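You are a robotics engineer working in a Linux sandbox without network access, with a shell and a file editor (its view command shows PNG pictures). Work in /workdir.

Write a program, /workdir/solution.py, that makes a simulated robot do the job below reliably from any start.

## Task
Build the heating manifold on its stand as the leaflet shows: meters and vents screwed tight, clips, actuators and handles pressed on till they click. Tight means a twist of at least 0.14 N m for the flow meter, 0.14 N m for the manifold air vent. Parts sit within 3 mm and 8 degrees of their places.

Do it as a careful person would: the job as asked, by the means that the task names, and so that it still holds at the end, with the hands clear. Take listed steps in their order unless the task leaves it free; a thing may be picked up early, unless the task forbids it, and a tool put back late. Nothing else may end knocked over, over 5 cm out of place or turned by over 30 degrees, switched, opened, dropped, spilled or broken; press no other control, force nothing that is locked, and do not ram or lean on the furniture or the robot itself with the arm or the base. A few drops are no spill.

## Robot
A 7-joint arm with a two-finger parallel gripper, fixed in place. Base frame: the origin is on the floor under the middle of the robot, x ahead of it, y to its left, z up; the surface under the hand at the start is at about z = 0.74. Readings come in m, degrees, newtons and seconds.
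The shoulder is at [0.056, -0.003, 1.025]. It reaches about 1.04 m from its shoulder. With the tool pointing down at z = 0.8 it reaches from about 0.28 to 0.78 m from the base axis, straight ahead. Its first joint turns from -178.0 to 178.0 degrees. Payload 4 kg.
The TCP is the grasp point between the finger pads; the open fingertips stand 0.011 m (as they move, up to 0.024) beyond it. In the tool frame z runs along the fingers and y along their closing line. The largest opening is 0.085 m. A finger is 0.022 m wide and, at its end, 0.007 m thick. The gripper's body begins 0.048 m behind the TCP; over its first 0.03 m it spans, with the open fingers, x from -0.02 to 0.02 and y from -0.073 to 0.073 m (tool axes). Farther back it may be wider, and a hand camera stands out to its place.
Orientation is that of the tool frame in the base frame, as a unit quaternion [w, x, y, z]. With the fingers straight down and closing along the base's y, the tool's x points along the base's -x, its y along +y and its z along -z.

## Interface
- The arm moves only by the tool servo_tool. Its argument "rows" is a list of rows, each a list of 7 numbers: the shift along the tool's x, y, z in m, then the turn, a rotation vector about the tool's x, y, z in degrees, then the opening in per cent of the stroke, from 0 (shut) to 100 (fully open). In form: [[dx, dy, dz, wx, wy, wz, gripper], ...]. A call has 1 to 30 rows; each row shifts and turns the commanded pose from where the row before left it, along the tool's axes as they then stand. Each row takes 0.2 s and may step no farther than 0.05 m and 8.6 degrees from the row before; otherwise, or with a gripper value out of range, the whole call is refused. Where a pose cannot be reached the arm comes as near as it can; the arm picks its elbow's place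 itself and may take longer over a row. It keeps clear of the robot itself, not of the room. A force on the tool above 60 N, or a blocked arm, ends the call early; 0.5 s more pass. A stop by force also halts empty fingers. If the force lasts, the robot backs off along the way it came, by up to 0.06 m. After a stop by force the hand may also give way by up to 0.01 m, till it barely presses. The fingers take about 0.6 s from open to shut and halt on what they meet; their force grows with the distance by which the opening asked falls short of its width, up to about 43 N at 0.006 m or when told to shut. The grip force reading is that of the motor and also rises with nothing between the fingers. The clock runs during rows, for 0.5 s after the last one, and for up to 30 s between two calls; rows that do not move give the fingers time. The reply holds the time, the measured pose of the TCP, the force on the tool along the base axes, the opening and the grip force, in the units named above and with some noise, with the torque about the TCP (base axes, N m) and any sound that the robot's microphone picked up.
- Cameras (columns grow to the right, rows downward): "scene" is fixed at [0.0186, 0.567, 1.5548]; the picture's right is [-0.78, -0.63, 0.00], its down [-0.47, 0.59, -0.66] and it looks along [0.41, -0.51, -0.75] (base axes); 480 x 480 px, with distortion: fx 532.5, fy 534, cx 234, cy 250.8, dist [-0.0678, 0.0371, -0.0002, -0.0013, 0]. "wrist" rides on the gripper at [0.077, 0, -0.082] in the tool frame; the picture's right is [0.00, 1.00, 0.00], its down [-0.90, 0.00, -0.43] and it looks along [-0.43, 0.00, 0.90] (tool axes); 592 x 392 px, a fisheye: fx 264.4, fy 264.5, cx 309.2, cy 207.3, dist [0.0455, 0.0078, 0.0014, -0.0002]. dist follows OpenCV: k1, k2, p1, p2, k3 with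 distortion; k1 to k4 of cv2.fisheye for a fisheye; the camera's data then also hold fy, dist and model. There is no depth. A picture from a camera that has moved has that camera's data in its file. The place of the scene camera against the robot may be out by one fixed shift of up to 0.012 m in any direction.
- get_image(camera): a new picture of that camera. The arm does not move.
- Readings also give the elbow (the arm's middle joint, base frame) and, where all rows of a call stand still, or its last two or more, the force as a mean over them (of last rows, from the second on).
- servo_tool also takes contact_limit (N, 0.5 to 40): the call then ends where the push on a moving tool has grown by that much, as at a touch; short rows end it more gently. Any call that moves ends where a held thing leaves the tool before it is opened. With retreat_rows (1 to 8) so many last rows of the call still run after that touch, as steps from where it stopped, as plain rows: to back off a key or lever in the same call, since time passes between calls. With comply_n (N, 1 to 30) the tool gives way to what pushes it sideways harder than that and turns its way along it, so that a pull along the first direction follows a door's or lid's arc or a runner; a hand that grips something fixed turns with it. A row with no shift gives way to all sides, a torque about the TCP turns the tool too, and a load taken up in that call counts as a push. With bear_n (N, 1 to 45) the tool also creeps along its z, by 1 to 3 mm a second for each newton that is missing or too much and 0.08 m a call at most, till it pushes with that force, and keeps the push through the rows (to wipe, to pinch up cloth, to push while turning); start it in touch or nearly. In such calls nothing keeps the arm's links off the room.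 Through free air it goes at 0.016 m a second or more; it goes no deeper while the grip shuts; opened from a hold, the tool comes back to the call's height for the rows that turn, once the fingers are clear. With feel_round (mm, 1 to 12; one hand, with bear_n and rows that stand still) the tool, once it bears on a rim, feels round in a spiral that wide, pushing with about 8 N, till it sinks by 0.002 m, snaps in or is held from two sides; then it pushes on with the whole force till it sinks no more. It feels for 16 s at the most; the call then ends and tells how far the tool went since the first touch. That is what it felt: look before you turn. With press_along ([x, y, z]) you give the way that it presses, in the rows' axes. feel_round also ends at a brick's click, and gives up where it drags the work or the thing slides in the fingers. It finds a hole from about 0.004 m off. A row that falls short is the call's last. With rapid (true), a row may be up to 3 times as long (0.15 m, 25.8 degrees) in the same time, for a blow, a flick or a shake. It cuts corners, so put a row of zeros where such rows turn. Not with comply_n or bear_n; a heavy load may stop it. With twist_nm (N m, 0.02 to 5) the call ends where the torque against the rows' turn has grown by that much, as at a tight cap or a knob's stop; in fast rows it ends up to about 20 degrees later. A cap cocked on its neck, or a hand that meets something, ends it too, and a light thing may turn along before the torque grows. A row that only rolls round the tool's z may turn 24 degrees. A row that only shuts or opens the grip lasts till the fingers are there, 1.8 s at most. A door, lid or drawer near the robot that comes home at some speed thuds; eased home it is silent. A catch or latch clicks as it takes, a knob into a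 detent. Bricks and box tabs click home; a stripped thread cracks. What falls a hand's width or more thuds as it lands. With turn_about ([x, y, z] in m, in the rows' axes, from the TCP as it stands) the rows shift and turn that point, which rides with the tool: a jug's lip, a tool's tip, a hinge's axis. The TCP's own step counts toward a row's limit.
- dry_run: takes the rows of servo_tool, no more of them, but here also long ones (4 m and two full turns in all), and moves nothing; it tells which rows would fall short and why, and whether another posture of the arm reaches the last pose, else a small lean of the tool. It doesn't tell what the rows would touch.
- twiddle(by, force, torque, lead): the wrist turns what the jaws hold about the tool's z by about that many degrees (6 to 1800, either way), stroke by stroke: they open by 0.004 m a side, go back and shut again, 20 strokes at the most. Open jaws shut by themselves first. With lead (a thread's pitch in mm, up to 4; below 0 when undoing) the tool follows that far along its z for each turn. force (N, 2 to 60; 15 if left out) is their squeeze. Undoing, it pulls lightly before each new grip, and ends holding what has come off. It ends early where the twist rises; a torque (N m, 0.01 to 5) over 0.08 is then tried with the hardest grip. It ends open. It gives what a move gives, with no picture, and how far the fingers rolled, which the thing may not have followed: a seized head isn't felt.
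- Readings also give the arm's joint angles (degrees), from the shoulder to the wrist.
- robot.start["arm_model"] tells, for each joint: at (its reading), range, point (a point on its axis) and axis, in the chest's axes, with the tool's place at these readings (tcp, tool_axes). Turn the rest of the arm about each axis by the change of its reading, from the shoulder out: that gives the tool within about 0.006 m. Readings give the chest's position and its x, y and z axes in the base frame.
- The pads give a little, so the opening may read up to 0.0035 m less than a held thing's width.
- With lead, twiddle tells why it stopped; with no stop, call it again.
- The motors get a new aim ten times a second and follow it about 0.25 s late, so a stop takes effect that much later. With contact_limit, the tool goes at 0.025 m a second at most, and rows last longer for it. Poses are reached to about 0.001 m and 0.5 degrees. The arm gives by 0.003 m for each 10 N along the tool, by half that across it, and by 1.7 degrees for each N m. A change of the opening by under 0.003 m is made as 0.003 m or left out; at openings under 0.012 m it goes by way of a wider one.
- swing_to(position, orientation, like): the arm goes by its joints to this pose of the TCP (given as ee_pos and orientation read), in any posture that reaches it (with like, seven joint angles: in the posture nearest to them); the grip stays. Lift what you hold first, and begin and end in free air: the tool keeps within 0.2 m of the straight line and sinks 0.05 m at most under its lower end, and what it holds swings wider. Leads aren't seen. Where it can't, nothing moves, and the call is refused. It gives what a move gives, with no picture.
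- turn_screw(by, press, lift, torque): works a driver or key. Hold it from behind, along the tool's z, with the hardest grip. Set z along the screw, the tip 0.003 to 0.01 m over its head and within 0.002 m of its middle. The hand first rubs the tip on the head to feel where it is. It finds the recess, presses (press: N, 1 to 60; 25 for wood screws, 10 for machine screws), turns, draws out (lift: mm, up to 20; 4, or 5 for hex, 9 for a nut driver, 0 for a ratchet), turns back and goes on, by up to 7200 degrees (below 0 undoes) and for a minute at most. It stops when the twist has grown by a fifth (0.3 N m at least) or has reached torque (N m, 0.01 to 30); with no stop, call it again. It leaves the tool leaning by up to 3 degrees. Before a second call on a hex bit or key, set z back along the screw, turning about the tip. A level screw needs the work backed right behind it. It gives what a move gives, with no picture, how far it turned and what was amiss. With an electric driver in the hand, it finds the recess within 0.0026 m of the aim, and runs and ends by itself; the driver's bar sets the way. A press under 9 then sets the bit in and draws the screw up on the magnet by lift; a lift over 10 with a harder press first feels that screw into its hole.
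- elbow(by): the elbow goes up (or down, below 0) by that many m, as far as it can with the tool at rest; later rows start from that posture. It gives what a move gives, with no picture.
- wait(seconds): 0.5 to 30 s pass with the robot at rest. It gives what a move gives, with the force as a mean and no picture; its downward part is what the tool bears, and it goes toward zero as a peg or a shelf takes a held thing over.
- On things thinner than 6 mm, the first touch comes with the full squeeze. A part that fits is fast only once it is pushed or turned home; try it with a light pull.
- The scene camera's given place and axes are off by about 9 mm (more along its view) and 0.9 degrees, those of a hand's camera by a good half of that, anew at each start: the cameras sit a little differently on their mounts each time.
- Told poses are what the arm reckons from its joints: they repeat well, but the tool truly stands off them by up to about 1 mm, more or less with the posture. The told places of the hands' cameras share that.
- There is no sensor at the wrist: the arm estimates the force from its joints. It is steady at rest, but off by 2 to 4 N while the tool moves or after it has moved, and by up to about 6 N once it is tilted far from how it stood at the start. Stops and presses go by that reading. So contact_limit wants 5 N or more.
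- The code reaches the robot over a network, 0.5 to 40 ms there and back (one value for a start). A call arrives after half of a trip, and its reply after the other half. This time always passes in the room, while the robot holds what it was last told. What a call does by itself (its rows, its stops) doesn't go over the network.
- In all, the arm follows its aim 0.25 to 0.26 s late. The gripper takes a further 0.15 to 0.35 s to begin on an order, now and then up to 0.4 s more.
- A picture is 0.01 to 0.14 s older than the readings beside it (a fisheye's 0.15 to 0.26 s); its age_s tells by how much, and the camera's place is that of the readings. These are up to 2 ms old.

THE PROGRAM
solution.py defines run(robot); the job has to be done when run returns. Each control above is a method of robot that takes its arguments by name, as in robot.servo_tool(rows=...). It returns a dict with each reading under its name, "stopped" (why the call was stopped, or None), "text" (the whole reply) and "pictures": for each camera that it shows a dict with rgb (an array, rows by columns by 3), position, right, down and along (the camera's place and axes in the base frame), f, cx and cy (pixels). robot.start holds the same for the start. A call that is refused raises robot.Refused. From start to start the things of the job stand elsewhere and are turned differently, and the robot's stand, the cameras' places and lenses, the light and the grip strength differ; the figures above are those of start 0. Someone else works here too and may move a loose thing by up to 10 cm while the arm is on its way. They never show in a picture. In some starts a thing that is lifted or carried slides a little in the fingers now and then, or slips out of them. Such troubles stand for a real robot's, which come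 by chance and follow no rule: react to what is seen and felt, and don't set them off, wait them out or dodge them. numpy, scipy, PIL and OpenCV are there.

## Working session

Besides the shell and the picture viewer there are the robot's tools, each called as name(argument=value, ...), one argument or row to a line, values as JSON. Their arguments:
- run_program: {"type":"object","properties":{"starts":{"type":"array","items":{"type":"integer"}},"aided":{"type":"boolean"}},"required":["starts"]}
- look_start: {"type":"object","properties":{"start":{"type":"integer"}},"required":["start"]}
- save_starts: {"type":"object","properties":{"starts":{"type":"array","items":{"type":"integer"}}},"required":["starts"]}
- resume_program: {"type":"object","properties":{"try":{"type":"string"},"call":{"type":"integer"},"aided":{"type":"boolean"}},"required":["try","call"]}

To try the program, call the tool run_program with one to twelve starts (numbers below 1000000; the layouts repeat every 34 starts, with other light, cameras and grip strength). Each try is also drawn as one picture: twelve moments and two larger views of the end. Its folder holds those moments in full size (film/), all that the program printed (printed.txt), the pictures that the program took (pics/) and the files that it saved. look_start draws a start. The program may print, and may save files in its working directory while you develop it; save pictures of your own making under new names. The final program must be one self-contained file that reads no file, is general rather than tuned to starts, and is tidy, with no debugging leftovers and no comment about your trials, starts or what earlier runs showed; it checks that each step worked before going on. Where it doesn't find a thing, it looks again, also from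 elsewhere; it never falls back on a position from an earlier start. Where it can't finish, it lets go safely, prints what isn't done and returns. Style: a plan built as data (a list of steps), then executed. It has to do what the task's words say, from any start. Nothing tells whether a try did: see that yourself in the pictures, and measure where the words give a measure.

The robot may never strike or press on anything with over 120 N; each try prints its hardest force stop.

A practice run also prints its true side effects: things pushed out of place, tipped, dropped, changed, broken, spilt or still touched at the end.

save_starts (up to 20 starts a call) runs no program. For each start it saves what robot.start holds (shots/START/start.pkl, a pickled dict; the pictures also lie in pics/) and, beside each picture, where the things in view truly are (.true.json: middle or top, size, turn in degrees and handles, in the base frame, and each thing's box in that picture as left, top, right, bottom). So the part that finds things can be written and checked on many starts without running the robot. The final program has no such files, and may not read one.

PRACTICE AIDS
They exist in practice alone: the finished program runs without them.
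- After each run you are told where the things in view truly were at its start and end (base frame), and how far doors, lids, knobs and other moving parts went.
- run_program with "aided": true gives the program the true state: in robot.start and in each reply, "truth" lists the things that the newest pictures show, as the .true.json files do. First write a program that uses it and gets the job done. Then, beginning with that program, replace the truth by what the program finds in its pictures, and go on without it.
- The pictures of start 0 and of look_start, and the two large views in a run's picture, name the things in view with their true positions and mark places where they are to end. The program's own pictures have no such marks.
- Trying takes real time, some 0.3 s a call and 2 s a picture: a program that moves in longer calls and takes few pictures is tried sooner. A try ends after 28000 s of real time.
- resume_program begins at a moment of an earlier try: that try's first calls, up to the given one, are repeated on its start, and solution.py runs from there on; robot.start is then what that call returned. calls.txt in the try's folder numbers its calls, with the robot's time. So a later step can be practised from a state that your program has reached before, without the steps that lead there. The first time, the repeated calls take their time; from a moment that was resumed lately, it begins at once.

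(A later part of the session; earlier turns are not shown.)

```bash
cd /workdir && cat src/d_arm.py src/e_plan.py
```

```text
# ---------------------------------------------------------------- the arm's postures

SHOULDER, UPPER_ARM, FOREARM, WRIST_TO_TCP = np.array([0.06, 0, 1.0248]), 0.4208, 0.3144, 0.3095
JOINT_LOW, JOINT_HIGH = np.array([[-175, -126, -175, 6, -175, -117, -175], [175, 126, 175, 145, 175, 117, 175]])
FLANGE = np.diag([-1.0, -1, 1])
MAST = np.array([-0.11, 0.14])
DOWN = turn(X, 180)


def spun(axis, radians):
    K, a = np.cross(np.eye(3), axis), np.asarray(radians)[..., None, None]
    return np.eye(3) + np.sin(a) * K + (1 - np.cos(a)) * (K @ K)


def tool_and_forearm(joints):
    """Tool poses, and points along the forearm, for an array of joint angles."""
    q = np.radians(joints).T
    upper = spun(Z, q[0]) @ spun(Y, q[1])
    fore = upper @ spun(Z, -q[2]) @ spun(Y, q[3])
    hand = fore @ spun(Z, -q[4]) @ spun(Y, q[5]) @ spun(Z, -q[6]) @ FLANGE
    forearm = (SHOULDER + UPPER_ARM * upper[:, :, 2])[:, None] + np.linspace(0, FOREARM, 8)[:, None] * fore[:, None, :, 2]
    T = np.tile(np.eye(4), (len(joints), 1, 1))
    T[:, :3, :3], T[:, :3, 3] = hand, forearm[:, -1] + WRIST_TO_TCP * hand[:, :, 2]
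    return T, forearm


def clear_of_mast(forearm):
    return np.linalg.norm(forearm[..., :2] - MAST, axis=-1).min(-1) > 0.172


def postures(tools):
    """Joint angles that reach each tool pose, one set per place of the elbow, and how awkward each is (inf: no)."""
    swivel, shoulder, wrist = np.array(list(itertools.product(range(-45, 46, 15), (1, -1), (1, -1)))).T
    to = (tools[:, :3, 3] - WRIST_TO_TCP * tools[:, :3, 2] - SHOULDER)[:, None]
    d, u = np.linalg.norm(to, axis=-1), unit(to)
    up = unit(Z - u * u[..., 2:])
    lift = np.arccos(((UPPER_ARM ** 2 + d * d - FOREARM ** 2) / (2 * UPPER_ARM * d)).clip(-1, 1))[..., None]
    s = np.radians(swivel)[:, None]
    e = u * np.cos(lift) + np.sin(lift) * (up * np.cos(s) + np.cross(u, up) * np.sin(s))
    q1, q2 = np.arctan2(shoulder * e[..., 1], shoulder * e[..., 0]), shoulder * np.arccos(e[..., 2].clip(-1, 1))
    upper = spun(Z, q1) @ spun(Y, q2)
    f = np.einsum("nkji,nkj->nki", upper, to - e * UPPER_ARM)
    q3 = -np.arctan2(f[..., 1], f[..., 0])
    q4 = np.arccos(((d * d - UPPER_ARM ** 2 - FOREARM ** 2) / (2 * UPPER_ARM * FOREARM)).clip(-1, 1)) + 0 * q3
    M = (upper @ spun(Z, -q3) @ spun(Y, q4)).swapaxes(-1, -2) @ (tools[:, None, :3, :3] @ FLANGE)
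    q5, q6 = -np.arctan2(wrist * M[..., 1, 2], wrist * M[..., 0, 2]), wrist * np.arccos(M[..., 2, 2].clip(-1, 1))
    q = np.degrees(np.stack([q1, q2, q3, q4, q5, q6, -np.arctan2(wrist * M[..., 2, 1], -wrist * M[..., 2, 0])], -1))
    room = np.minimum(q - JOINT_LOW, JOINT_HIGH - q).min(-1)
    cost = np.abs(swivel) / 45 + np.abs(q[..., 2]) / 120 + (np.abs(q[..., 4]) / 130) ** 2 + 2 * ramp(-room, -22, -4) ** 2
    forearm = SHOULDER + np.linspace(e * UPPER_ARM, to, 5, axis=-2)
    return q, np.where((room > 4) & (e[..., 0] > -0.15) & clear_of_mast(forearm), cost, np.inf)


def plumb_postures(tools, rise):
    """The best posture at each tool pose that also serves for a straight move up by rise, and its awkwardness."""
    (q, low), (above, high) = postures(tools), postures(shift(z=rise) @ tools)
    cost = np.where(np.abs(above - q).max(-1) < 60, np.maximum(low, high), np.inf)
    best = np.arange(len(tools)), cost.argmin(1)
    return q[best], cost[best]


def nearest_posture(tool, joints):
    q, cost = (a[0] for a in postures(tool[None]))
    cost = cost + np.abs(q - joints).sum(1) / 40
    return q[cost.argmin()] if np.isfinite(cost.min()) else None


# ---------------------------------------------------------------- the hand and what is in its way

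STROKE = 0.085


def fingertip(width):
    """How far the fingertips stand beyond the TCP."""
    return float(np.interp(width, [0, 0.021, 0.042, 0.06, 0.085], [0.024, 0.0235, 0.0215, 0.018, 0.011]))


@functools.lru_cache(None)
def finger_shapes(width_mm):
    """The fingers and the links behind them."""
    h, tip, wide = width_mm / 2, fingertip(width_mm * MM) / MM, 61 + 12 * width_mm / 85
    finger = [(h, tip), (h + 7, tip), (h + 13.5, tip - 12), (h + 13.5, tip - 42), (h, tip - 42)]
    link = [(h + 2, tip - 39), (h + 16, tip - 39), (h + 32, tip - 48), (wide, -62), (wide, -85), (4, -85), (4, -55)]
    link = cv2.convexHull(np.float32(link))[:, 0]
    return [Shape([Solid("vague", np.array(side) * (k, 1), -half, half, "x") for k in (1, -1)])
            for side, half in ((finger, 11), (link, 19.5))]


@functools.lru_cache(None)
def hand_in_view(width_mm):
    """All that the hand may hide from its camera."""
    h, tip = width_mm / 2, fingertip(width_mm * MM) / MM
    pads = [box("vague", 13, (k * (h - 1), k * (h + 13)), (tip - 45, tip + 1)) for k in (1, -1)]
    return [*finger_shapes(width_mm), Shape(pads + [box("vague", 21, 44, (-90, -44))])]


HAND_BODY = Shape([box("vague", 21, 42, (-100, -48)), rod("vague", 80, -140, -85, sides=12),
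                   rod("vague", 96, -350, -140, sides=12), box("vague", (-55, -30), 19, (-122, -82)),
                   box("vague", (30, 100), 16, (-116, -80)), box("vague", (35, 82), 48, (-167, -138))])


@functools.lru_cache(None)
def hand_points(narrow_mm, wide_mm):
    """Points on the fingers and on the rest of the hand, as it opens from one width to the other."""
    (fingers, links), (open_fingers, open_links) = finger_shapes(narrow_mm), finger_shapes(wide_mm)
    return (np.vstack([fingers.skin(4), open_fingers.skin(4)]),
            np.vstack([links.skin(12), open_links.skin(6), HAND_BODY.skin(14)]))


class Terrain:
    """The height of the highest thing over each spot of the bench, and the tool poses at which something went wrong."""
    CELL, CORNER, SIZE = 0.002, np.array([-0.2, -1.1]), (750, 1100)

    def __init__(self, bodies, mishaps=()):
        self.heights, self.swollen, self.mishaps = np.full(self.SIZE, BENCH, np.float32), {}, mishaps
        for shape, T in bodies:
            for solid in shape.solids:
                cells = self.cells(apply(T, solid.corners))
                (i0, j0), (i1, j1) = np.min(cells, 1), np.max(cells, 1) + 1
                xy = np.stack(np.mgrid[i0:i1, j0:j1], -1) * self.CELL + self.CORNER
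                n = solid.normals @ T[:3, :3].T
                z = (solid.offsets + n @ T[:3, 3] + 0.5 * MM - xy @ n[:, :2].T) / np.where(abs(n[:, 2]) < 1e-6, 1e-6, n[:, 2])
                upper = n[:, 2] > -1e-6
                top = z[..., upper].min(-1)
                patch = self.heights[i0:i1, j0:j1]
                np.maximum(patch, np.where(top >= z[..., ~upper].max(-1), top, 0), out=patch)

    def cells(self, points):
        return tuple(((points[..., k] - self.CORNER[k]) / self.CELL + 0.5).astype(int).clip(0, self.SIZE[k] - 1) for k in (0, 1))

    def under(self, points, margin_mm=0):
        """The greatest height within a margin of each point."""
        if margin_mm not in self.swollen:
            n = int(margin_mm * MM / self.CELL) * 2 + 1
            self.swollen[margin_mm] = cv2.dilate(self.heights, cv2.getStructuringElement(cv2.MORPH_ELLIPSE, (n, n)))
        return self.swollen[margin_mm][self.cells(points)]

    def gap(self, tools, points, margin_mm):
        """For each tool pose, how far points that ride with it stay above all things within a margin."""
        placed = points.astype(np.float32) @ np.float32(tools[:, :3, :3]).swapaxes(1, 2) + np.float32(tools[:, None, :3, 3])
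        return (placed[..., 2] - self.under(placed, margin_mm)).min(1)

    def arm_clear(self, joints):
        forearm = tool_and_forearm(joints)[1]
        return ((forearm[..., 2] - self.under(forearm, 60)).min(1) > 0.06) & clear_of_mast(forearm)

    def strain(self, tools, narrow, wide, rise=0.06):
        """How tight and awkward it is to lower the hand to each pose (inf: it can't be done), and its joint angles."""
        fingers, body = hand_points(round(narrow / MM), round(wide / MM))
        cost, joints = np.full(len(tools), np.inf), np.zeros((len(tools), 7))
        k = np.arange(len(tools))
        for points, margin, least in ((fingers[::25], 2, 1.2), (body[::25], 2, 3), (fingers, 2, 1.2), (body, 2, 3)):
            k = k[self.gap(tools[k], points, margin) > least * MM]
        if len(k):
            joints[k], cost[k] = plumb_postures(tools[k], rise)
            k = k[np.isfinite(cost[k])]
        if len(k):
            cost[k] += np.where(self.arm_clear(joints[k]), 0, np.inf)
            high = tools[k].copy()
            high[:, 2, 3] = np.maximum(high[:, 2, 3], BENCH + 0.18)
            cost[k] += 2 * np.isinf(postures(high)[1].min(1))
            for points, margin, least, weight in ((body[::3], 4, 4, 2), (body[::3], 8, 7, 1.5), (body[::3], 14, 14, 0.5),
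                                                  (fingers, 4, 1, 1.5), (fingers, 8, 1, 0.5)):
                cost[k] += weight * (self.gap(tools[k], points, margin) < least * MM)
        for tool in self.mishaps:
            cost += (np.abs(tools - tool)[:, :2] * (1, 1, 1, 12) < 0.35).all((1, 2))
        return cost, joints


# ---------------------------------------------------------------- moving

NO_LOAD = np.zeros((0, 3))


class Setback(Exception):
    """Something did not go as planned; the step is tried anew from what the cameras then show."""


class Arm:
    def __init__(self, robot):
        self.robot, self.heard, self.load = robot, "", NO_LOAD
        self.read(robot.start)
        self.aim, self.bound_for, self.opening = self.tool, self.tool, self.width

    def read(self, reply):
        w, x, y, z = reply["orientation"]
        self.tool = pose(reply["ee_pos"], Rotation.from_quat([x, y, z, w]).as_matrix())
        self.joints, self.force = np.array(reply["joint angles"]), np.array(reply["contact_force"])
        self.width, self.squeeze = reply["gripper_width"], reply["gripper_force"]
        self.heard += "".join(line for line in reply["text"].split("\n") if line.startswith("heard"))
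        return reply

    def order(self, control, **arguments):
        try:
            return self.read(control(**arguments))
        except self.robot.Refused as refusal:
            raise Setback(str(refusal)) from None

    def rows(self, steps, **options):
        grip = float(np.clip(self.opening / STROKE * 100, 0, 100))
        return self.order(self.robot.servo_tool, rows=[[*map(float, step), grip] for step in steps], **options)

    def hold(self, count=2, **options):
        return self.rows([np.zeros(6)] * count, **options)

    def jaws(self, opening):
        self.opening = opening
        self.hold(2)

    def move(self, goal, step=0.03, **options):
        """Straight to a pose. Returns why it was stopped, or None."""
        way = goal[:3, 3] - self.aim[:3, 3]
        spin = Rotation.from_matrix(self.aim[:3, :3].T @ goal[:3, :3]).as_rotvec()
        n = int(np.clip(max(np.linalg.norm(way) / step, np.degrees(np.linalg.norm(spin)) / 6) + 1, 1, 29))
        axes = self.aim[:3, :3] @ Rotation.from_rotvec(np.outer(np.arange(n), spin / n)).as_matrix()
        steps = [np.r_[way / n @ R, np.degrees(spin / n)] for R in axes]
        stopped = self.rows(steps + [np.zeros(6)], **options)["stopped"]
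        astray = np.linalg.norm(self.tool[:3, 3] - goal[:3, 3]) > 3 * MM
        self.aim = self.tool if stopped or astray else goal
        return stopped

    def rise(self, height, step=0.015):
        goal = shift(z=height) @ self.tool
        self.move(shift(z=height) @ self.aim, step)
        if goal[2, 3] - self.tool[2, 3] > 4 * MM:
            self.move(goal, step)

    def settle(self, goal):
        """To a nearby pose in free air, as exactly as the joints' steps allow."""
        self.move(goal, 0.01)
        for _ in range(5):
            miss = goal[:3, 3] - self.tool[:3, 3]
            if np.linalg.norm(miss[:2]) < 0.35 * MM and abs(miss[2]) < MM:
                return
            if np.linalg.norm(miss) > 4 * MM:
                raise Setback("the hand does not get to its place")
            self.move(pose(0.7 * miss) @ self.aim)

    def lower(self, depth, force=7):
        """Straight down till it touches, by depth at the most. Returns whether it touched."""
        return bool(self.move(shift(z=-depth) @ self.aim, 0.003, contact_limit=force))

    def swing(self, goal, joints, splits=2):
        """By the joints to a pose; a long way, or one that is refused, is taken in halves."""
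        if np.abs(joints - self.joints).max() < 170:
            x, y, z, w = Rotation.from_matrix(goal[:3, :3]).as_quat()
            with contextlib.suppress(self.robot.Refused):
                reply = self.read(self.robot.swing_to(position=goal[:3, 3].tolist(), orientation=[w, x, y, z], like=joints.tolist()))
                self.aim = self.tool if reply["stopped"] else goal
                if reply["stopped"]:
                    raise Setback(reply["stopped"])
                return
        if not splits:
            raise Setback("the arm can't swing there")
        middle = (self.joints + joints) / 2
        self.swing(tool_and_forearm(middle[None])[0][0], middle, splits - 1)
        self.swing(goal, joints, splits - 1)

    def swing_clear(self, terrain, start, end, snug):
        """Whether the joints may go straight from start to end; snug allows less room near both ends."""
        joints = np.linspace(start, end, int(np.abs(end - start).max() / (1 if snug else 2.5)) + 3)
        tools = tool_and_forearm(joints)[0]
        p = tools[:, :3, 3]
        chord = unit(p[-1] - p[0])
        if p[:, 2].min() < min(p[0, 2], p[-1, 2]) - 0.04 or np.linalg.norm(np.cross(p - p[0], chord), axis=1).max() > 0.17:
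            return False
        fingers, body = hand_points(round(self.width / MM), round(self.width / MM))
        points = np.vstack([fingers[::12], body[::5], self.load])
        near = snug & (np.minimum(np.linalg.norm(p - p[0], axis=1), np.linalg.norm(p - p[-1], axis=1)) < 0.07)
        return (terrain.arm_clear(joints).all() and (terrain.gap(tools[~near], points, 24) > 0.018).all()
                and (terrain.gap(tools[near], points, 8) > 0.01).all())

    def way(self, terrain, start, end, snug, splits=2):
        """The postures by which the joints may go from start to end, lifted where the tool would dip; empty if there are none."""
        if self.swing_clear(terrain, start, end, snug):
            return [end]
        middle = (start + end) / 2
        first, tool, last = tool_and_forearm(np.array([start, middle, end]))[0]
        dip = (first[2, 3] + last[2, 3]) / 2 - tool[2, 3]
        stop = nearest_posture(shift(z=dip + 0.01) @ tool, middle) if splits and dip > 0.005 else None
        if stop is None or np.abs(stop - middle).max() > 40:
            return []
        there = self.way(terrain, start, stop, snug, splits - 1)
        onward = there and self.way(terrain, stop, end, snug, splits - 1)
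        return onward and there + onward

    def ladder(self, terrain, tool, joints):
        """Costs, poses and postures at which a swing may begin or end: over a pose, or aslant where the reach ends."""
        rungs, inward = [(0, tool, joints)], unit((SHOULDER - tool[:3, 3]) * (1, 1, 0))
        for way in (Z, Z + inward, Z - inward):
            last = joints
            for height in np.arange(1, 8 if way is Z else 5) * 0.04:
                q = nearest_posture(pose(way * height) @ tool, last)
                if q is None or np.abs(q - last).max() > 50 or way is not Z and not self.swing_clear(terrain, last, q, True):
                    break
                rungs.append((height * np.linalg.norm(way), pose(way * height) @ tool, last := q))
            if len(rungs) > 5:
                break
        return rungs

    def route(self, terrain, goal, joints):
        """The lowest free way to a pose: where to rise to, the postures to swing through, and where that ends."""
        starts, ends = self.ladder(terrain, self.tool, self.joints), self.ladder(terrain, goal, joints)
        here, there = (heading(T[:3, 3] - WRIST_TO_TCP * T[:3, 2] - SHOULDER) for T in (self.tool, goal))
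        stops = [np.array([here + s * (there - here), *posture, self.joints[6] + s * (joints[6] - self.joints[6])])
                 for posture in ((25, 0, 95, 0, 60), (35, 0, 65, 0, 80), (12, 0, 85, 0, 83)) for s in (0.5, 1, 0)]
        for snug in (False, True):
            for (_, up, start), (_, down, end) in sorted(itertools.product(starts, ends), key=lambda pair: pair[0][0] + pair[1][0]):
                if way := self.way(terrain, start, end, snug):
                    return up, way, down
            out = [(cost, up, way) for q in stops for cost, up, start in starts if (way := self.way(terrain, start, q, snug))]
            back = [(cost, down, [q] + way) for q in stops for cost, down, end in ends if (way := self.way(terrain, q, end, snug))]
            for (_, up, first), (_, down, last) in sorted(itertools.product(out, back), key=lambda pair: (
                    pair[0][0] + pair[1][0] + np.abs(pair[0][2][-1] - pair[1][2][0]).sum() / 200)):
                if self.swing_clear(terrain, first[-1], last[0], snug):
                    return up, first + last[first[-1] is last[0]:], down
        keep('noway', terrain.heights.astype(np.float16), self.tool, self.joints, self.width, self.load, goal, joints)  # DBG
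        raise Setback("no free way for the arm")

    def travel(self, terrain, goal, joints):
        """Up as far as needed, across by the joints, and down."""
        self.bound_for, joints = goal, nearest_posture(goal, joints)
        if joints is None:
            raise Setback("a place is out of reach")
        for _ in range(5):
            up, way, down = self.route(terrain, goal, joints)
            if up is self.tool:
                break
            self.move(pose((up - self.tool)[:3, 3]) @ self.aim, 0.025)
        else:
            raise Setback("the hand does not get high enough")
        for q in way[:-1]:
            self.swing(tool_and_forearm(q[None])[0][0], q)
        self.swing(down, way[-1])
        if down is not goal and (stopped := self.move(goal, 0.02)):
            raise Setback(stopped)


# ---------------------------------------------------------------- choosing grasps and places

MOST_LEAN = 58
PLAY = 6 * MM
ATTITUDES = np.array([turn(Z, way) @ turn(Y, lean) @ turn(Z, roll - way) @ DOWN for lean in (0, 18, 36)
                      for way in range(0, 360, 45 if lean else 360) for roll in range(0, 360, 30)])


@dataclass
class Grasp:
    """The tool's pose in the part's frame, the part's width there, and how the hand gets to it where the part lies."""
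    G: np.ndarray
    width: float
    cost: float
    opening: float = 0.0
    joints: np.ndarray = None


@dataclass
class Move:
    """A grasp, and the pose to which the part is taken with it."""
    grasp: Grasp
    T: np.ndarray
    joints: np.ndarray
    cost: float


@functools.lru_cache(None)
def grasp_table(kind):
    """All grasps that the part's own shape allows: tool poses, widths, costs and a number shared by those much alike."""
    rows = []
    for rank, (axis, point, width) in enumerate(kind.grips):
        side = X if axis is Z else np.cross(axis, -Z)
        fingers, links = finger_shapes(round(width + 3))
        skin, tip = kind.shape.skin(4), fingertip(width * MM) / MM
        for pitch, roll in itertools.product(range(0, 360, 5), (0, 180)):
            attitude = at(*point) @ pose(axes=np.c_[side, axis, np.cross(side, axis)]) @ turn(Y, pitch) @ turn(Z, roll)
            for depth, offset in itertools.product((3, 5, 8, 12), (0, -3, 3, -6, 6)):
                G = attitude @ at(offset, 0, depth - tip)
                inside = apply(inverse(G), skin)
                if inside[:, 2].min() > -0.04 and fingers.outside(inside).min() > 0 and links.outside(inside).min() > 0:
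                    cost = 0.15 * rank + 3 / min(depth, 11 - abs(offset)) + 0.03 * abs(offset) - 0.01 * depth
                    rows.append((G, width * MM, cost, hash((pitch, roll, width, pitch == 0 and point[2] - depth)) % 10 ** 12))
    G, width, cost, attitude = (np.array(column) for column in zip(*rows))
    n = max(kind.spins // 2, 1)
    return ((spins_of(kind, np.eye(4))[:n, None] @ G).reshape(-1, 4, 4), np.tile(width, n), np.tile(cost, n),
            (attitude * n + np.arange(n)[:, None]).ravel().astype(int))


def lean_of(axes):
    """The angle between the tool's z and straight down, for an array of poses."""
    return np.degrees(np.arccos(-axes[..., 2, 2].clip(-1, 1)))


def grasps(thing, terrain, rest=np.eye(4), lean=MOST_LEAN, most=16):
    """The best ways to pick a thing up that let the hand lean by lean at most once the thing is turned to a rest."""
    G, width, cost, attitude = grasp_table(thing.kind)
    k = np.nonzero(-G[:, :3, 2] @ rest[2, :3] > np.cos(np.radians(lean + 1)))[0]
    tools, after = thing.T @ G[k], rest @ G[k]
    cost = cost[k] + (lean_of(tools) / 80) ** 2 + (lean_of(after) / 80) ** 2 + 2 * np.abs(tools[:, 2, 1]) + 2 * np.abs(after[:, 2, 1])
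    order = np.argsort(cost)
    order = order[(lean_of(tools[order]) < MOST_LEAN) & (np.abs(tools[order, 2, 1]) < 0.55)]
    found = {}
    for batch in np.array_split(order, len(order) // 800 + 1):
        for w, play in itertools.product(set(width[k[batch]]), (PLAY, PLAY * 0.6)):
            some = np.array([i for i in batch[width[k[batch]] == w] if attitude[k[i]] not in found], int)
            strain, joints = terrain.strain(tools[some], w, w + 2 * play)
            for j in np.argsort(strain + cost[some])[:np.isfinite(strain).sum()]:
                i = some[j]
                found.setdefault(attitude[k[i]], Grasp(G[k[i]], w, cost[i] + strain[j] + (play < PLAY), w + 2 * play, joints[j]))
        if len(found) >= 2 * most:
            break
    return sorted(found.values(), key=lambda grasp: grasp.cost)[:most]


def moves(picks, goals, costs, terrain):
    """The ways to take the part to one of the goal poses with one of the grasps, the best first."""
    found = []
    for grasp in picks:
        tools = goals @ grasp.G
        k = np.nonzero((lean_of(tools) < MOST_LEAN) & (np.abs(tools[:, 2, 1]) < 0.55))[0]
        strain, joints = terrain.strain(tools[k], grasp.width, grasp.width + PLAY * 1.4)
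        total = grasp.cost + strain + costs[k] + np.abs(joints - grasp.joints).sum(1) / 600
        found += [Move(grasp, goals[k[i]], joints[i], total[i]) for i in np.nonzero(np.isfinite(total))[0]]
    return sorted(found, key=lambda move: move.cost)


def spins_of(kind, T):
    return np.array([T @ turn(Z, 360 * k / kind.spins) for k in range(kind.spins)])


def levelled(kind, T):
    """The same pose of a round part, but named so that its x is level; a ring's z points up."""
    if kind is RING and T[2, 2] < -0.5:
        T = T @ pose(kind.shape.centre) @ UPSIDE_DOWN @ pose(-kind.shape.centre)
    return T @ turn(Z, -heading((T[2, 1], T[2, 0]))) if kind.spins > 2 and abs(T[2, 2]) < 0.8 else T


def free_spots(stand, terrain):
    """Bare places on the bench, beside the stand and in easy reach, and how unhandy each is."""
    grid = np.array(list(itertools.product(np.arange(-0.48, 0.49, 0.04), np.arange(-0.16, 0.17, 0.04), [0])))
    spots = apply(stand, grid[np.abs(grid[:, 0]) > 0.22])
    reach = np.linalg.norm((spots - SHOULDER)[:, :2], axis=1)
    cost = (np.abs(reach - 0.52) / 0.14) ** 2 + (terrain.under(spots, 60) > BENCH + MM)
    good = (terrain.under(spots, 44) < BENCH + MM) & (reach < 0.7)
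    return spots[good], cost[good]


def move_to_seat(thing, seat, terrain):
    picks = grasps(thing, terrain, lean=0, most=40) if thing.kind.stands else grasps(thing, terrain)
    goals = spins_of(thing.kind, seat)
    return next(iter(moves(picks, goals, np.zeros(len(goals)), terrain)), None)


def move_to_bench(thing, picks, rest, stand, terrain, will_do=lambda thing: True):
    """The best move with one of the grasps to a free spot, in a rest, from which the thing will do."""
    spots, costs = free_spots(stand, terrain)
    costs = costs + 2 * np.linalg.norm(spots - thing.centre, axis=1)
    yaws, tried = range(0, 360, 30), []
    for batch in np.array_split(np.argsort(costs), len(spots) // 12 + 1) if picks else ():
        goals = np.array([thing.kind.resting(rest, spot, yaw) for spot in spots[batch] for yaw in yaws]).reshape(-1, 4, 4)
        for move in moves(picks, goals, np.repeat(costs[batch], len(yaws)), terrain):
            if terrain.gap(move.T[None], thing.kind.shape.skin(10), 14)[0] < -2 * MM:
                continue
            if not any(np.abs(move.T[:3, :3] - T[:3, :3]).max() < 0.1 and np.abs(move.T - T)[:3, 3].max() < 0.07 for T in tried):
                if will_do(Thing(thing.kind, move.T)):
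                    return move
                tried.append(move.T)
                if len(tried) > 30:
                    return None
    return None


def move_aside(thing, stand, later, picks=None, terrain=None):
    """A move to a spot that is free in a later terrain, with given grasps or with those that the present one allows."""
    moves_by_rest = (move_to_bench(thing, picks or grasps(thing, terrain, rest), rest, stand, later) for rest in thing.kind.rests)
    return next(filter(None, moves_by_rest), None)


def move_toward_seat(thing, seat, stand, terrain):
    """A move that leaves the thing where one move fewer takes it to its seat: stood upright, or laid more handily."""
    def move(what, rest, will_do):
        return move_to_bench(what, grasps(what, terrain, rest), rest, stand, terrain, will_do)

    first, second = thing.kind.rests[:2]
    if thing.kind.stands and not move(thing, first, bool):
        return move(thing, second, lambda there: move(there, first, bool))
    return move(thing, first, lambda there: move_to_seat(there, seat, terrain))


def way_to_drag(thing, stand, terrain):
    """How a fingertip may drag a thing to where it can be picked up: the tool's pose on it, its joint angles, and the way."""
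    skin = thing.kind.shape.skin(4)
    points = apply(thing.T, skin)
    top = points[(points[:, 2] - 0.3 * np.linalg.norm((points - thing.centre)[:, :2], axis=1)).argmax()]
    tools = pose(top + Z * 3 * MM) @ ATTITUDES @ shift(z=-fingertip(0))
    start, joints = terrain.strain(tools, 0, 0)
    for length, direction in itertools.product((0.025, 0.05, 0.08), range(0, 360, 30)):
        way = apply(turn(Z, direction), X * length)
        path = np.array([pose(way * share) for share in np.linspace(0.1, 1, 10)])
        there = Thing(thing.kind, path[-1] @ thing.T)
        if terrain.gap(path @ thing.T, skin, 0).min() < -2.5 * MM or BENCH_TOP.outside(apply(inverse(stand), there.centre) * (1, 1, 0)) > -0.019:
            continue
        cost = start + lean_of(tools) / 20 + sum(terrain.strain(step @ tools, 0, 0)[0] for step in path[[4, 9]])
        if np.isfinite(cost.min()) and len(grasps(there, terrain, there.T, most=6)) == 6:
            return tools[cost.argmin()], joints[cost.argmin()], way
    return None
```

```bash
cd /workdir && grep -e DONE -e LEAF runs/030_start23/log.txt | cut -c1-150 | tail -22; ls -la runs/030_start23 | head -20; du -sh runs; df -h /workdir | tail -1; free -m; nproc
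```

```text
LEAF [(1.46, array([ -1., 214.]))] wall 86 cpu 10
DONE return bar 0 resume 169 wall 306 cpu 68
DONE flow bar 1 resume 204 wall 351 cpu 75
DONE saddle clip 2 resume 323 wall 506 cpu 84
DONE saddle clip 3 resume 525 wall 749 cpu 102
DONE saddle clip 5 resume 628 wall 884 cpu 112
DONE saddle clip 4 resume 696 wall 957 cpu 116
DONE blue handle 6 resume 788 wall 1053 cpu 120
DONE red handle 7 resume 913 wall 1198 cpu 126
DONE flow meter 8 resume 968 wall 1323 cpu 128
DONE flow meter 9 resume 1023 wall 1450 cpu 131
DONE flow meter 10 resume 1105 wall 1625 cpu 136
DONE lock ring 11 resume 1159 wall 1683 cpu 137
DONE lock ring 12 resume 1201 wall 1733 cpu 139
DONE lock ring 13 resume 1246 wall 1779 cpu 141
DONE air vent 15 resume 1372 wall 2033 cpu 150
DONE air vent 14 resume 1426 wall 2180 cpu 152
DONE actuator 16 resume 1547 wall 2332 cpu 159
DONE actuator 18 resume 1715 wall 2546 cpu 172
DONE actuator 17 resume 1780 wall 2630 cpu 179
total 178672
drwxr-xr-x  4 agent agent      4096 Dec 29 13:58 .
drwxr-xr-x 40 agent agent      4096 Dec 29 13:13 ..
-rw-r--r--  1 agent agent     40448 Jan  1  1970 calls.txt
drwxr-xr-x  2 agent agent      4096 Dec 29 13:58 film
-rw-r--r--  1 agent agent   1379487 Jan  1  1970 film.png
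-rw-r--r--  1 agent agent    186619 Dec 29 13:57 keep.pkl
-rw-r--r--  1 agent agent    155535 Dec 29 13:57 log.txt
drwxr-xr-x  2 agent agent     20480 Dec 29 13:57 pics
-rw-r--r--  1 agent agent 181039497 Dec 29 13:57 pics.pkl
-rw-r--r--  1 agent agent       354 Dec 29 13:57 printed.txt
-rw-r--r--  1 agent agent     98460 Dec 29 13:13 solution.py
1.5G	runs
/dev/vda        252G  3.2G   79G   4% /
               total        used        free      shared  buff/cache   available
Mem:            3987         348        3614          13         250        3639
Swap:              0           0           0
2
```

```bash
cd /workdir && cat src/c_vision.py src/f_find.py
```

```text
# ---------------------------------------------------------------- pictures

def chroma(rgb):
    total = rgb.sum(-1) + 30.0
    return np.stack([(rgb[..., 0] - rgb[..., 2]) / total, (rgb[..., 0] - rgb[..., 1]) / total], -1)


CAMERA = pose((0.077, 0, -0.082), np.c_[Y, unit((-0.9024, 0, -0.4308)), unit((-0.4308, 0, 0.9024))])


class View:
    """A picture of the hand's camera, taken with the TCP at a given place and the fingers at a given width."""

    def __init__(self, picture, tcp, width, mount):
        self.rgb = picture["rgb"].astype(np.float32)
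        self.focal = np.array([picture["f"], picture["fy"]])
        self.middle, self.lens = np.array([picture["cx"], picture["cy"]]), picture["dist"]
        axes = Rotation.from_matrix(np.array([picture["right"], picture["down"], picture["along"]]).T).as_matrix()
        self.tool, self.width = pose(tcp, axes @ CAMERA[:3, :3].T), width
        self.set_mount(mount)

    def set_mount(self, mount):
        """mount: the camera's true pose in the tool frame."""
        self.T = self.tool @ mount
        self.eye = self.T[:3, 3]

    def spread(self, r2):
        k = self.lens
        return 1 + r2 * (k[0] + r2 * (k[1] + r2 * (k[2] + r2 * k[3])))

    def project(self, points):
        eye, axes, focal, middle = (a.astype(points.dtype) for a in (self.eye, self.T[:3, :3], self.focal, self.middle))
        c = (points - eye) @ axes
        r = np.hypot(c[..., 0], c[..., 1]) + 1e-12
        t = np.arctan2(r, c[..., 2])
        return c[..., :2] * (t * self.spread(t * t) / r)[..., None] * focal + middle

    def rays(self, pixels):
        xy = (pixels - self.middle) / self.focal
        t = r = np.linalg.norm(xy, axis=-1, keepdims=True) + 1e-12
        for _ in range(8):
            t = r / self.spread(t * t)
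        return np.concatenate([xy / r * np.sin(t), np.cos(t)], -1) @ self.T[:3, :3].T

    def shows(self, pixels, margin=2):
        inside = ((pixels > margin) & (pixels < np.array(self.rgb.shape[1::-1]) - 1 - margin)).all(-1)
        return inside & (np.linalg.norm((pixels - self.middle) / self.focal, axis=-1) < 1.1)


def sample(image, pixels):
    flat = np.ascontiguousarray(pixels, np.float32).reshape(-1, 2)
    count = len(flat)
    flat = np.resize(flat, (count // 1024 + 1, 1024, 2))
    values = cv2.remap(image, flat, None, cv2.INTER_LINEAR, borderMode=cv2.BORDER_REPLICATE)
    return values.reshape((-1,) + image.shape[2:])[:count].reshape(pixels.shape[:-1] + image.shape[2:])


def first_hits(view, rays, bodies):
    """Depth, material, surface normal and index of the first of the bodies (shape, pose) that each ray meets."""
    depth, material, which = np.full(len(rays), np.inf), np.zeros(len(rays), int), np.full(len(rays), -1)
    facet = np.zeros_like(rays)
    for i, (shape, T) in enumerate(bodies):
        to = apply(T, shape.centre) - view.eye
        k = np.nonzero(to @ to - np.maximum(rays @ to, 0) ** 2 < shape.radius ** 2)[0]
        if len(k):
            d, m, n = shape.cast(apply(inverse(T), view.eye), rays[k] @ T[:3, :3])
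            nearer = d < depth[k]
            k = k[nearer]
            depth[k], material[k], facet[k], which[k] = d[nearer], m[nearer], n[nearer] @ T[:3, :3].T, i
    return depth, material, facet, which


# ---------------------------------------------------------------- fitting shapes to the edges in pictures

STEP = 0.5


def outline(shape, T, view, others=(), spacing=2.5):
    """Visible points on the shape's edges: places, pixels, normals, and how the look changes across them."""
    eye = apply(inverse(T), view.eye)
    facing = np.einsum("esk,ek->es", shape.sides, eye - shape.edges.mean(1)) > 0
    rim = np.nonzero(facing[:, 0] != facing[:, 1])[0]
    chosen = np.r_[rim, np.nonzero(facing.all(1) & shape.sharp)[0]]
    ends = apply(T, shape.edges[chosen])
    length = np.linalg.norm(np.diff(view.project(ends), axis=1)[:, 0], axis=1).clip(1e-6, 600)
    total = np.cumsum(length)
    marks = np.arange(spacing / 2, total[-1], spacing)
    k = np.searchsorted(total, marks)
    along = ends[k, 1] - ends[k, 0]
    points = ends[k, 1] - along * ((total[k] - marks) / length[k])[:, None]
    pixels = view.project(points)
    normals = unit(view.project(points + unit(along) * 1e-4) - pixels)[:, ::-1] * [1, -1]
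    keep = view.shows(pixels, 4)
    points, pixels, normals, edge = points[keep], pixels[keep], normals[keep], chosen[k][keep]
    rays = view.rays(np.vstack([pixels + 0.4 * normals, pixels - 0.4 * normals]))
    depth, material, facet, which = (np.stack(np.split(a, 2)) for a in first_hits(view, rays, [(shape, T), *others]))
    distance = np.linalg.norm(points - view.eye, axis=1)
    looks = MATERIAL_LOOKS[material]
    change = (looks[0] - looks[1])[:, :3]
    change[:, 2] *= np.abs(change[:, 2]) > np.hypot(*looks[..., 5])
    coloured = np.hypot(change[:, 0], change[:, 1]) > 0.13
    keep = (depth > distance * 0.975).all(0) & ((depth < distance * 1.04) & (which == 0)).any(0)
    rise = (facet[0] * facet[1]).sum(1) < 0.9
    keep &= ~np.isnan(change[:, 0]) & (coloured | (change[:, 2] != 0) | rise)
    change[coloured, 2], change[~coloured, :2] = 0, 0
    return points[keep], pixels[keep], normals[keep], unit(np.nan_to_num(change[keep])), edge[keep]


def edge_profiles(view, pixels, normals, change, reach):
    """How well the expected edge shows at each half pixel along the normals; only the peaks are kept."""
    half = int(reach / STEP)
    steps = np.arange(-half - 6, half + 7) * STEP
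    line = pixels[:, None] + steps[:, None] * normals[:, None]
    across = normals[:, None, ::-1] * [1, -1]
    rgb = sum(sample(view.rgb, line + k * across) for k in (-1, 0, 1)) / 3

    def at(k):
        return rgb[:, 6 + k:len(steps) - 6 + k]

    slope = (at(1) + at(2) - at(-1) - at(-2)) / 2
    grey = slope.mean(-1)
    strength = np.sqrt(grey ** 2 + 3 * ((slope - grey[..., None]) ** 2).mean(-1))
    ahead, behind = (at(2) + at(3) + at(4)) / 3, (at(-2) + at(-3) + at(-4)) / 3
    tint = np.einsum("nkc,nc->nk", chroma(ahead) - chroma(behind), change[:, :2])
    light = np.log((ahead.sum(-1) + 30) / (behind.sum(-1) + 30)) * change[:, 2:]
    uncoloured = ~change[:, :2].any(1, keepdims=True)
    strength = strength * np.maximum(ramp(tint, 0.02, 0.14) + ramp(light, 0.02, 0.2), 0.5 * uncoloured)
    left, mid, right = strength[:, :-2], strength[:, 1:-1], strength[:, 2:]
    peak = (mid > left) & (mid >= right)
    offset = steps[7:-7] + STEP * np.where(peak, (right - left) / (2 * (2 * mid - left - right) + 1e-6), 0)
    score = peak * mid ** 2 / (mid ** 2 + 12.0 ** 2) * np.sqrt(mid / (mid.max(1, keepdims=True) + 1e-6))
    best = np.argsort(-score, axis=1)[:, :4]
    return np.take_along_axis(offset, best, 1), np.take_along_axis(score, best, 1)


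def observe(shape, T, view, others, reach):
    """Edge points, the pixels that each moves across its edge per metre, and where edges show near it."""
    points, pixels, normals, change, edge = outline(shape, T, view, others)
    gain = np.stack([((view.project(points + e * 1e-4) - pixels) * normals).sum(1) / 1e-4 for e in np.eye(3)], 1)
    return (points, gain, *edge_profiles(view, pixels, normals, change, reach), edge)


def agree(J, offsets, scores, stiffness, start, blur):
    """The parameters that bring most points onto edges, by annealed least squares; stiffness pulls them to start."""
    x = np.zeros(J.shape[1])
    for sigma in np.geomspace(blur, 0.6, 7):
        for _ in range(2):
            miss = offsets - (J @ x)[:, None]
            w = scores * np.exp(-0.5 * (miss / sigma) ** 2)
            w /= (w.sum(1, keepdims=True) + 0.2) * max(sigma, 1.0) ** 2
            H = J.T @ (J * w.sum(1)[:, None]) + np.diag(stiffness)
            x = x + np.linalg.solve(H, J.T @ (w * miss).sum(1) + stiffness * (start - x))
    support = (scores * np.exp(-0.5 * ((offsets - (J @ x)[:, None]) / 0.9) ** 2)).max(1)
    return x, support


def fit(shape, T, views, sigma, others=lambda view: (), reaches=(6, 3), axes=np.eye(3)):
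    """Refine a pose on the edges in the views. sigma: how unsure it is along (mm) and about (degrees) the axes.

    Returns the pose and the share of the outline that lies on edges."""
    stiffness = 1 / np.r_[np.array(sigma[:3]) * MM, np.radians(sigma[3:])].clip(1e-7) ** 2
    gone, support = np.zeros(6), np.zeros(1)
    for reach in reaches:
        centre = apply(T, shape.centre)
        points, gain, offsets, scores, _ = (np.concatenate(a) for a in zip(
            *[observe(shape, T, view, others(view), reach) for view in views]))
        if len(points) < 20:
            return T, 0.0
        J = np.c_[gain @ axes, np.cross(points - centre, gain) @ axes]
        x, support = agree(J, offsets, scores, stiffness, -gone, reach / 2)
        T, gone = nudged(T, np.r_[axes @ x[:3], axes @ x[3:]], centre), gone + x
    return T, float(support.mean())


def calibrate(things, views, mount):
    """Fit the camera's pose on the hand, together with the poses of things on the bench, to the edges in the views."""
    sigma = np.r_[[8 * MM] * 3, [0.015] * 3, np.tile([0.02, 0.02, 1e-4, 1e-3, 1e-3, 0.1], len(things))]
    gone = np.zeros(len(sigma))
    for reach in (10, 8, 5, 3, 3):
        found = []
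        for (k, thing), view in itertools.product(enumerate(things), views):
            others = [(shape, view.tool) for shape in hand_in_view(round(view.width / MM))]
            points, gain, offsets, scores, _ = observe(*thing.body, view, others, reach)
            J = np.zeros((len(points), len(sigma)))
            J[:, :6] = -np.c_[gain @ view.T[:3, :3], np.cross(points - view.eye, gain) @ view.T[:3, :3]]
            J[:, 6 + 6 * k:12 + 6 * k] = np.c_[gain, np.cross(points - thing.T[:3, 3], gain)]
            found.append((J, offsets, scores))
        x, support = agree(*(np.concatenate(a) for a in zip(*found)), 20 / sigma ** 2, -gone, reach / 2)
        mount, gone = mount @ nudged(np.eye(4), x[:6], np.zeros(3)), gone + x
        for k, thing in enumerate(things):
            thing.T = nudged(thing.T, x[6 + 6 * k:12 + 6 * k], thing.T[:3, 3])
        for view in views:
            view.set_mount(mount)
    return mount, float(support.mean())


# ---------------------------------------------------------------- finding things by their colours

SURE = 0.42


def tones(rgb, bare):
    """Chroma and log lightness of each pixel against the bench around it; a mask tells where the bench may be bare."""
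    small = cv2.resize(rgb, None, fx=0.25, fy=0.25, interpolation=cv2.INTER_AREA)
    light = np.log(small.mean(-1) + 6)
    bare = bare[2::4, 2::4]
    plain = bare if bare.sum() > 200 else small.mean(-1) > 25
    grey = np.median(small[plain], 0)
    for limit in (0.06, 0.03):
        tint = np.linalg.norm(chroma(small * grey.mean() / grey), axis=-1)
        plain = plain & (tint <= max(limit, np.percentile(tint[plain], 20)))
        grey = np.median(small[plain], 0)
    v, u = (np.indices(light.shape) - np.reshape(light.shape, (2, 1, 1)) / 2) / len(light)
    terms, level = np.stack([u * 0 + 1, u, v, u * u, u * v, v * v], -1), np.log(grey.mean() + 6)
    for spread in (0.25, 0.2, 0.15):
        A = (terms * (plain * np.exp(-0.5 * ((light - level) / spread) ** 2))[..., None]).reshape(-1, 6).T
        level = terms @ np.linalg.solve(A @ terms.reshape(-1, 6) + np.diag([1e-6] + [5] * 5), A @ light.ravel())
    for spread in (0.12, 0.1):
        weight = bare * (tint < 0.03) * np.exp(-0.5 * ((light - level) / spread) ** 2)
        total, mass = (cv2.GaussianBlur(a, (0, 0), 7) for a in (weight * (light - level), weight))
        level = level + total / (mass + 0.1)
    level = cv2.resize(np.float32(level), rgb.shape[1::-1])
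    rgb = cv2.GaussianBlur(rgb, (0, 0), 0.6)
    balanced, glare = rgb * (grey.mean() / grey), 0.25 * ramp(rgb.mean(-1), 205, 250)
    balanced += ramp(rgb, 232, 250) * (balanced.max(-1, keepdims=True) - balanced)
    return chroma(balanced * (110 / np.exp(level))[..., None]), np.log(balanced.mean(-1) + 6) - level + glare


def likenesses(colour, light):
    """The log likelihood of each pixel for each material. Vague is as good as the best, the floor as the best dull one."""
    found = []
    for a, b, lightness, *spread in MATERIAL_LOOKS[:VAGUE].tolist():
        along = np.float32(unit((a, b)) if abs(a) > 0.1 else unit((1, 0.5)))
        off = colour - np.float32([a, b])
        d2 = (off @ along / spread[0]) ** 2 + (off @ np.float32([-along[1], along[0]]) / spread[1]) ** 2
        d2 += ((light - lightness) / spread[2]) ** 2
        found.append(np.log((1 + d2 / 5) ** -4 / np.float32(np.prod(spread)) + 8))
    found[0] = np.logaddexp(found[0], found[MATERIAL_INDEX["shade"]] - 1)
    return np.array(found + [np.max(found, 0), np.max(found[:MATERIAL_INDEX["brass"]], 0)], np.float32)


def grain(colour, light):
    """How plainly an edge runs through each pixel, as a complex number whose angle is twice that of the edge."""
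    layers = np.float32(np.dstack([light, colour * 3]))
    slope = (cv2.Sobel(layers, -1, 0, 1) - 1j * cv2.Sobel(layers, -1, 1, 0)) / 8
    doubled = (slope ** 2).sum(-1) / ((np.abs(slope) ** 2).sum(-1) + 0.06 ** 2)
    doubled = np.dstack([doubled.real, doubled.imag])
    return (cv2.GaussianBlur(doubled, (0, 0), 0.6) + cv2.GaussianBlur(doubled, (0, 0), 2.5)).view(np.complex64)[..., 0]


class Study:
    """A view, with the likeness of each pixel to each material and with what the known things account for."""

    def __init__(self, view, bodies, stand=None):
        rows, columns = view.rgb.shape[:2]
        pixels = np.stack(np.meshgrid(np.arange(columns), np.arange(rows)), -1)
        self.view, self.rays = view, view.rays(pixels[::2, ::2].reshape(-1, 2) + 0.5)
        self.usable, self.layers, self.expected = view.shows(pixels), {}, None
        self.bench = (BENCH - view.eye[2]) / self.rays[:, 2].clip(None, -0.2)
        self.on_bench = self.rays[:, 2] < -0.2
        if stand is not None:
            self.on_bench &= BENCH_TOP.outside(apply(inverse(stand), view.eye + self.rays * self.bench[:, None])) < 0
        looks = tones(view.rgb, self.usable & self.picture(self.render(bodies)[1] == 0))
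        self.likeness, self.grain = likenesses(*looks), grain(*looks)

    def picture(self, values):
        return values.reshape(len(self.usable) // 2, -1).repeat(2, 0).repeat(2, 1)

    def render(self, bodies):
        """The depth and the material that the bodies, the hand and the bench give to each ray."""
        depth, material = self.bench.copy(), np.where(self.on_bench, 0, FLOOR)
        for shape, T in hiding(bodies)(self.view):
            if (shape, T.tobytes()) not in self.layers:
                d, m, _, which = first_hits(self.view, self.rays, [(shape, T)])
                self.layers[shape, T.tobytes()] = np.nonzero(which == 0)[0], d[which == 0], m[which == 0]
            k, d, m = self.layers[shape, T.tobytes()]
            nearer = d < depth[k]
            depth[k[nearer]], material[k[nearer]] = d[nearer], m[nearer]
        return depth, material

    def expecting(self, bodies):
        """This study, with the bodies as the known things."""
        depth, material = self.render(bodies)
        if not np.array_equal(depth, self.expected):
            self.expected, self.known = depth, np.zeros(self.usable.shape, np.float32)
            self.range = np.float32(self.picture(depth + 6 * MM) ** 2 * self.usable)
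            for m in np.unique(material):
                there = cv2.dilate(self.picture(np.uint8(material == m)), np.ones((3, 3)))
                np.maximum(self.known, self.likeness[m] * there, out=self.known)
        return self

    def locate(self, points):
        """The pixel of each point: exactly, as row and column, and whether nothing known hides the point."""
        pixels, to = self.view.project(points), points - np.float32(self.view.eye)
        x, y = ((pixels[..., k] + 0.5).astype(int).clip(0, self.known.shape[1 - k] - 1) for k in (0, 1))
        return pixels, y, x, np.einsum("...k,...k", to, to) < self.range[y, x]

    def gain(self, points, material):
        """How much better than the known things a material at each point accounts for its pixel, and if it shows."""
        _, y, x, shown = self.locate(points)
        return (self.likeness[material, y, x] - self.known[y, x]).clip(-3, 3) * shown, shown

    def edges_along(self, points, directions):
        pixels, y, x, shown = self.locate(points)
        way = (self.view.project(points + directions * MM) - pixels) @ [1, 1j]
        return (self.grain[y, x] * way.conj() ** 2).real / (np.abs(way) ** 2 + 0.02) * shown

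    def clarity(self, points):
        """How well points are seen from here: 1 at an easy distance and angle, falling to 0."""
        to = self.view.eye - points
        distance = np.linalg.norm(to, axis=-1)
        return np.minimum(0.35 / distance, 1) ** 2 * ramp(to[..., 2] / distance, 0.25, 0.6) * self.gain(points, 0)[1]


def evidence(shape, poses, studies):
    """For each pose, the gain summed over all that shows of the shape, and the share of the shape that shows."""
    points, normals, material = shape.facets
    R = np.float32(poses[:, :3, :3])
    placed = points @ R.swapaxes(1, 2) + np.float32(poses[:, None, :3, 3])
    total, seen = np.zeros(len(poses)), np.zeros(len(poses))
    for study in studies:
        toward = np.float32(unit(study.view.eye - placed.mean(1)))
        facing = np.maximum(np.einsum("nk,nkj->nj", toward, R) @ normals.T, 0)
        gain, shown = study.gain(placed, material)
        total, seen = total + (gain * facing).sum(1), seen + (shown * facing).sum(1)
    return total, seen


def edge_evidence(shape, poses, studies):
    """For each pose, how well the pictures' edges run along those of the shape."""
    points, directions, sides, sharp = shape.ridges
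    R, origins, total = np.float32(poses[:, :3, :3]), np.float32(poses[:, :3, 3]), 0
    for study in studies:
        toward = np.einsum("nk,nkj->nj", np.float32(study.view.eye) - origins, R) - np.float32(shape.centre)
        one, other = toward @ sides[:, 0].T > 0, toward @ sides[:, 1].T > 0
        drawn = (one != other) + np.float32(0.4) * (one & other & sharp)
        n, k = np.nonzero(drawn)
        turned = [np.einsum("nij,nj->ni", R[n], a[k]) for a in (points, directions)]
        total = total + np.bincount(n, study.edges_along(turned[0] + origins[n], turned[1]) * drawn[n, k], len(R)) / drawn.sum(1).mean()
    return total


def clearest(studies, shape, centre, most):
    probes = centre + np.array([(0, 0, 1), (1, 0, 0.5), (-1, 0, 0.5), (0, 1, 0.5), (0, -1, 0.5)]) * min(shape.radius, 0.1) * [0.6, 0.6, 0.3]
    clarity = np.array([study.clarity(probes).mean() for study in studies])
    return [studies[i] for i in np.argsort(-clarity)[:most] if clarity[i] > 0.2 * clarity.max()]


def likely_places(kind, studies, grid):
    """Points of a grid on the bench at which the kind's colours show and are not accounted for, the likeliest first."""
    shape = kind.shape
    points = np.float32(grid + Z * apply(kind.resting(kind.rests[0], (0, 0, 0)), shape.facets[0])[:, 2].mean())
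    materials, total, mass = [MATERIAL_INDEX[name] for name in kind.colours], 0, 0.3
    for study in studies:
        clarity, (_, y, x, _) = study.clarity(points)[..., None], study.locate(points)
        looks = np.moveaxis(study.likeness[:, y, x], 0, -1)
        plain = ramp(looks[..., materials] - looks[..., [VAGUE]], -1.5, -0.5) * ramp(looks[..., materials] - study.known[y, x, None], 0.3, 2)
        total, mass = total + clarity * plain * (0.1 + np.abs(study.grain[y, x, None])), mass + clarity
    cell = np.linalg.norm(grid[0, 1] - grid[0, 0])
    heat = np.atleast_3d(cv2.GaussianBlur(np.float32(total / mass), (0, 0), shape.radius / 2.5 / cell)).prod(-1) ** (1 / len(materials))
    while heat.max() > 0.004:
        place = grid[np.unravel_index(heat.argmax(), heat.shape)]
        yield place
        heat[np.linalg.norm(grid - place, axis=-1) < min(shape.radius * 1.2, 0.07)] = 0


def dropped(shape, poses, ground):
    """The poses, let down or lifted till the shape rests on the ground."""
    points = shape.skin(max(6, round(shape.radius / 8 / MM))) @ poses[:, :3, :3].swapaxes(1, 2) + poses[:, None, :3, 3]
    poses = poses.copy()
    poses[:, 2, 3] -= (points[..., 2] - ground.under(points)).min(1)
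    return poses


def search(kind, place, studies, ground):
    """The pose near a place that best fits the colours and edges in the pictures."""
    rng, shape = np.random.default_rng(0), kind.shape
    extent = np.maximum(np.ptp(shape.corners, axis=0) / 2, max(0.015, shape.radius / 4))

    def shaken(poses, count, way, yaw, tilt):
        poses = poses.repeat(count, 0)
        keep = (np.arange(len(poses)) % count > 0)[:, None]
        R = Rotation.from_rotvec(keep * rng.normal(0, (tilt, tilt, yaw), (len(poses), 3)), degrees=True).as_matrix()
        centres = np.einsum("nij,nj->ni", poses[:, :3, :3], shape.centre + keep * rng.normal(0, way * extent, (len(poses), 3)))
        centres += poses[:, :3, 3]
        poses[:, :3, :3] = R @ poses[:, :3, :3]
        poses[:, :3, 3] = centres - poses[:, :3, :3] @ shape.centre
        return dropped(shape, poses, ground)

    starts = np.array([kind.resting(rest, place, yaw) for rest in kind.rests for yaw in range(0, 360, 15)])
    count = 2000 // len(starts)
    poses = shaken(starts, count, 0.45, 5, 0)
    for keep, scale in ((24, 1), (16, 0.7), (10, 0.5), (6, 0.3), (3, 0.15), (1, 0)):
        score = (evidence(shape, poses, studies)[0] + 3 * edge_evidence(shape, poses, studies)).reshape(-1, count)
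        best = np.argsort(-score.max(1))[:keep]
        poses, count = poses[best * count + score[best].argmax(1)], 400 // keep
        if scale:
            poses = shaken(poses, count, 0.22 * scale, 8 * scale, 4 * scale * bool(kind.grips))
    return poses[0]


def hiding(bodies):
    """What may hide a thing in a view: the given bodies and the hand."""
    return lambda view: [*bodies, *((shape, view.tool) for shape in hand_in_view(round(view.width / MM)))]


def respun(kind, T, like):
    """The same pose of a round part, but named so that it is not spun against another."""
    return T @ turn(Z, heading(T[:3, :3].T @ like[:3, 0])) if kind.spins > 2 else T


def judged(kind, T, studies):
    """A thing in that pose, with how well colours and edges bear it out (about 1 if they do) and how much of it shows."""
    (colours,), (seen,) = evidence(kind.shape, T[None], studies)
    colours, edges = colours / (seen + 0.25), np.max(edge_evidence(kind.shape, T[None], studies), initial=0) / (seen + 0.25)
    if "black" in kind.colours:             # black in the light looks like a shadow, but for its sharp edges
        colours, edges = colours + 1.5, min(edges, 0.85) ** 3
    return Thing(kind, T, float(max(colours, 0) * edges / kind.plain), float(seen))


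def at_rest(kind, T):
    """The exact pose of a thing that lies nearly in one of its rests on the bare bench, else None."""
    T = levelled(kind, T)
    if abs(apply(T, kind.shape.corners)[:, 2].min() - BENCH) < 2.5 * MM:
        for rest in kind.rests:
            if angle(T[2, :3], rest[2, :3]) < (3 if kind is METER else 5):
                return kind.resting(rest, np.r_[apply(T, kind.shape.centre)[:2], BENCH], heading(T[:3, :3] @ rest[0, :3]))
    return None


def refined(kind, T, studies, bodies):
    """The thing near a pose, fitted to the edges in the clearest of the studies."""
    near = clearest(studies, kind.shape, apply(T, kind.shape.centre), 5)
    views, level = [study.view for study in near], T
    if kind.grips and len(near) > 1:
        T = respun(kind, fit(kind.shape, T, views, (3, 3, 1.5, 2, 2, 5), hiding(bodies), (6, 3))[0], T)
        level = at_rest(kind, T) if kind in SMALL_PARTS else None
    if near and level is not None:
        offsets = [0 * X] + [way * 4 * MM for way in (X, -X, Y, -Y) if len(near) == 1 and kind in SMALL_PARTS]
        fits = [fit(kind.shape, pose(offset) @ level, views, (3, 3, 0, 0, 0, 5), hiding(bodies), (6, 3) if level is T else (3,))
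                for offset in offsets]
        best = max(fits, key=lambda result: result[1])
        T = respun(kind, (best if best[1] > fits[0][1] + 0.03 else fits[0])[0], level)
    return judged(kind, T, near)


def find(kind, count, studies, grid, ground, bodies):
    """What may be things of a kind that the known bodies do not account for, the surest first."""
    found, studies = [], [study.expecting(bodies) for study in studies]
    for tried, place in enumerate(itertools.islice(likely_places(kind, studies, grid), count + 10)):
        good = [thing for thing in found if thing.sure > SURE]
        if len(good) >= count and tried > count + 1:
            break
        near = clearest(studies, kind.shape, place, 3)
        if near and not any(kind.shape.outside(apply(inverse(thing.T), place + Z * 0.01)) < 0.012 for thing in good):
            new = refined(kind, search(kind, place, near, ground), studies, bodies)
            if not any(new.sure <= thing.sure and overlap(new, thing) for thing in found):
                found = [thing for thing in found if not overlap(new, thing)] + [new]
    return sorted(found, key=lambda thing: -thing.sure)


def overlap(one, other):
    inside = other.kind.shape.outside(apply(inverse(other.T) @ one.T, one.kind.shape.facets[0])) < 2 * MM
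    return inside.mean() > 0.2 or np.linalg.norm(one.centre - other.centre) < 0.012
```

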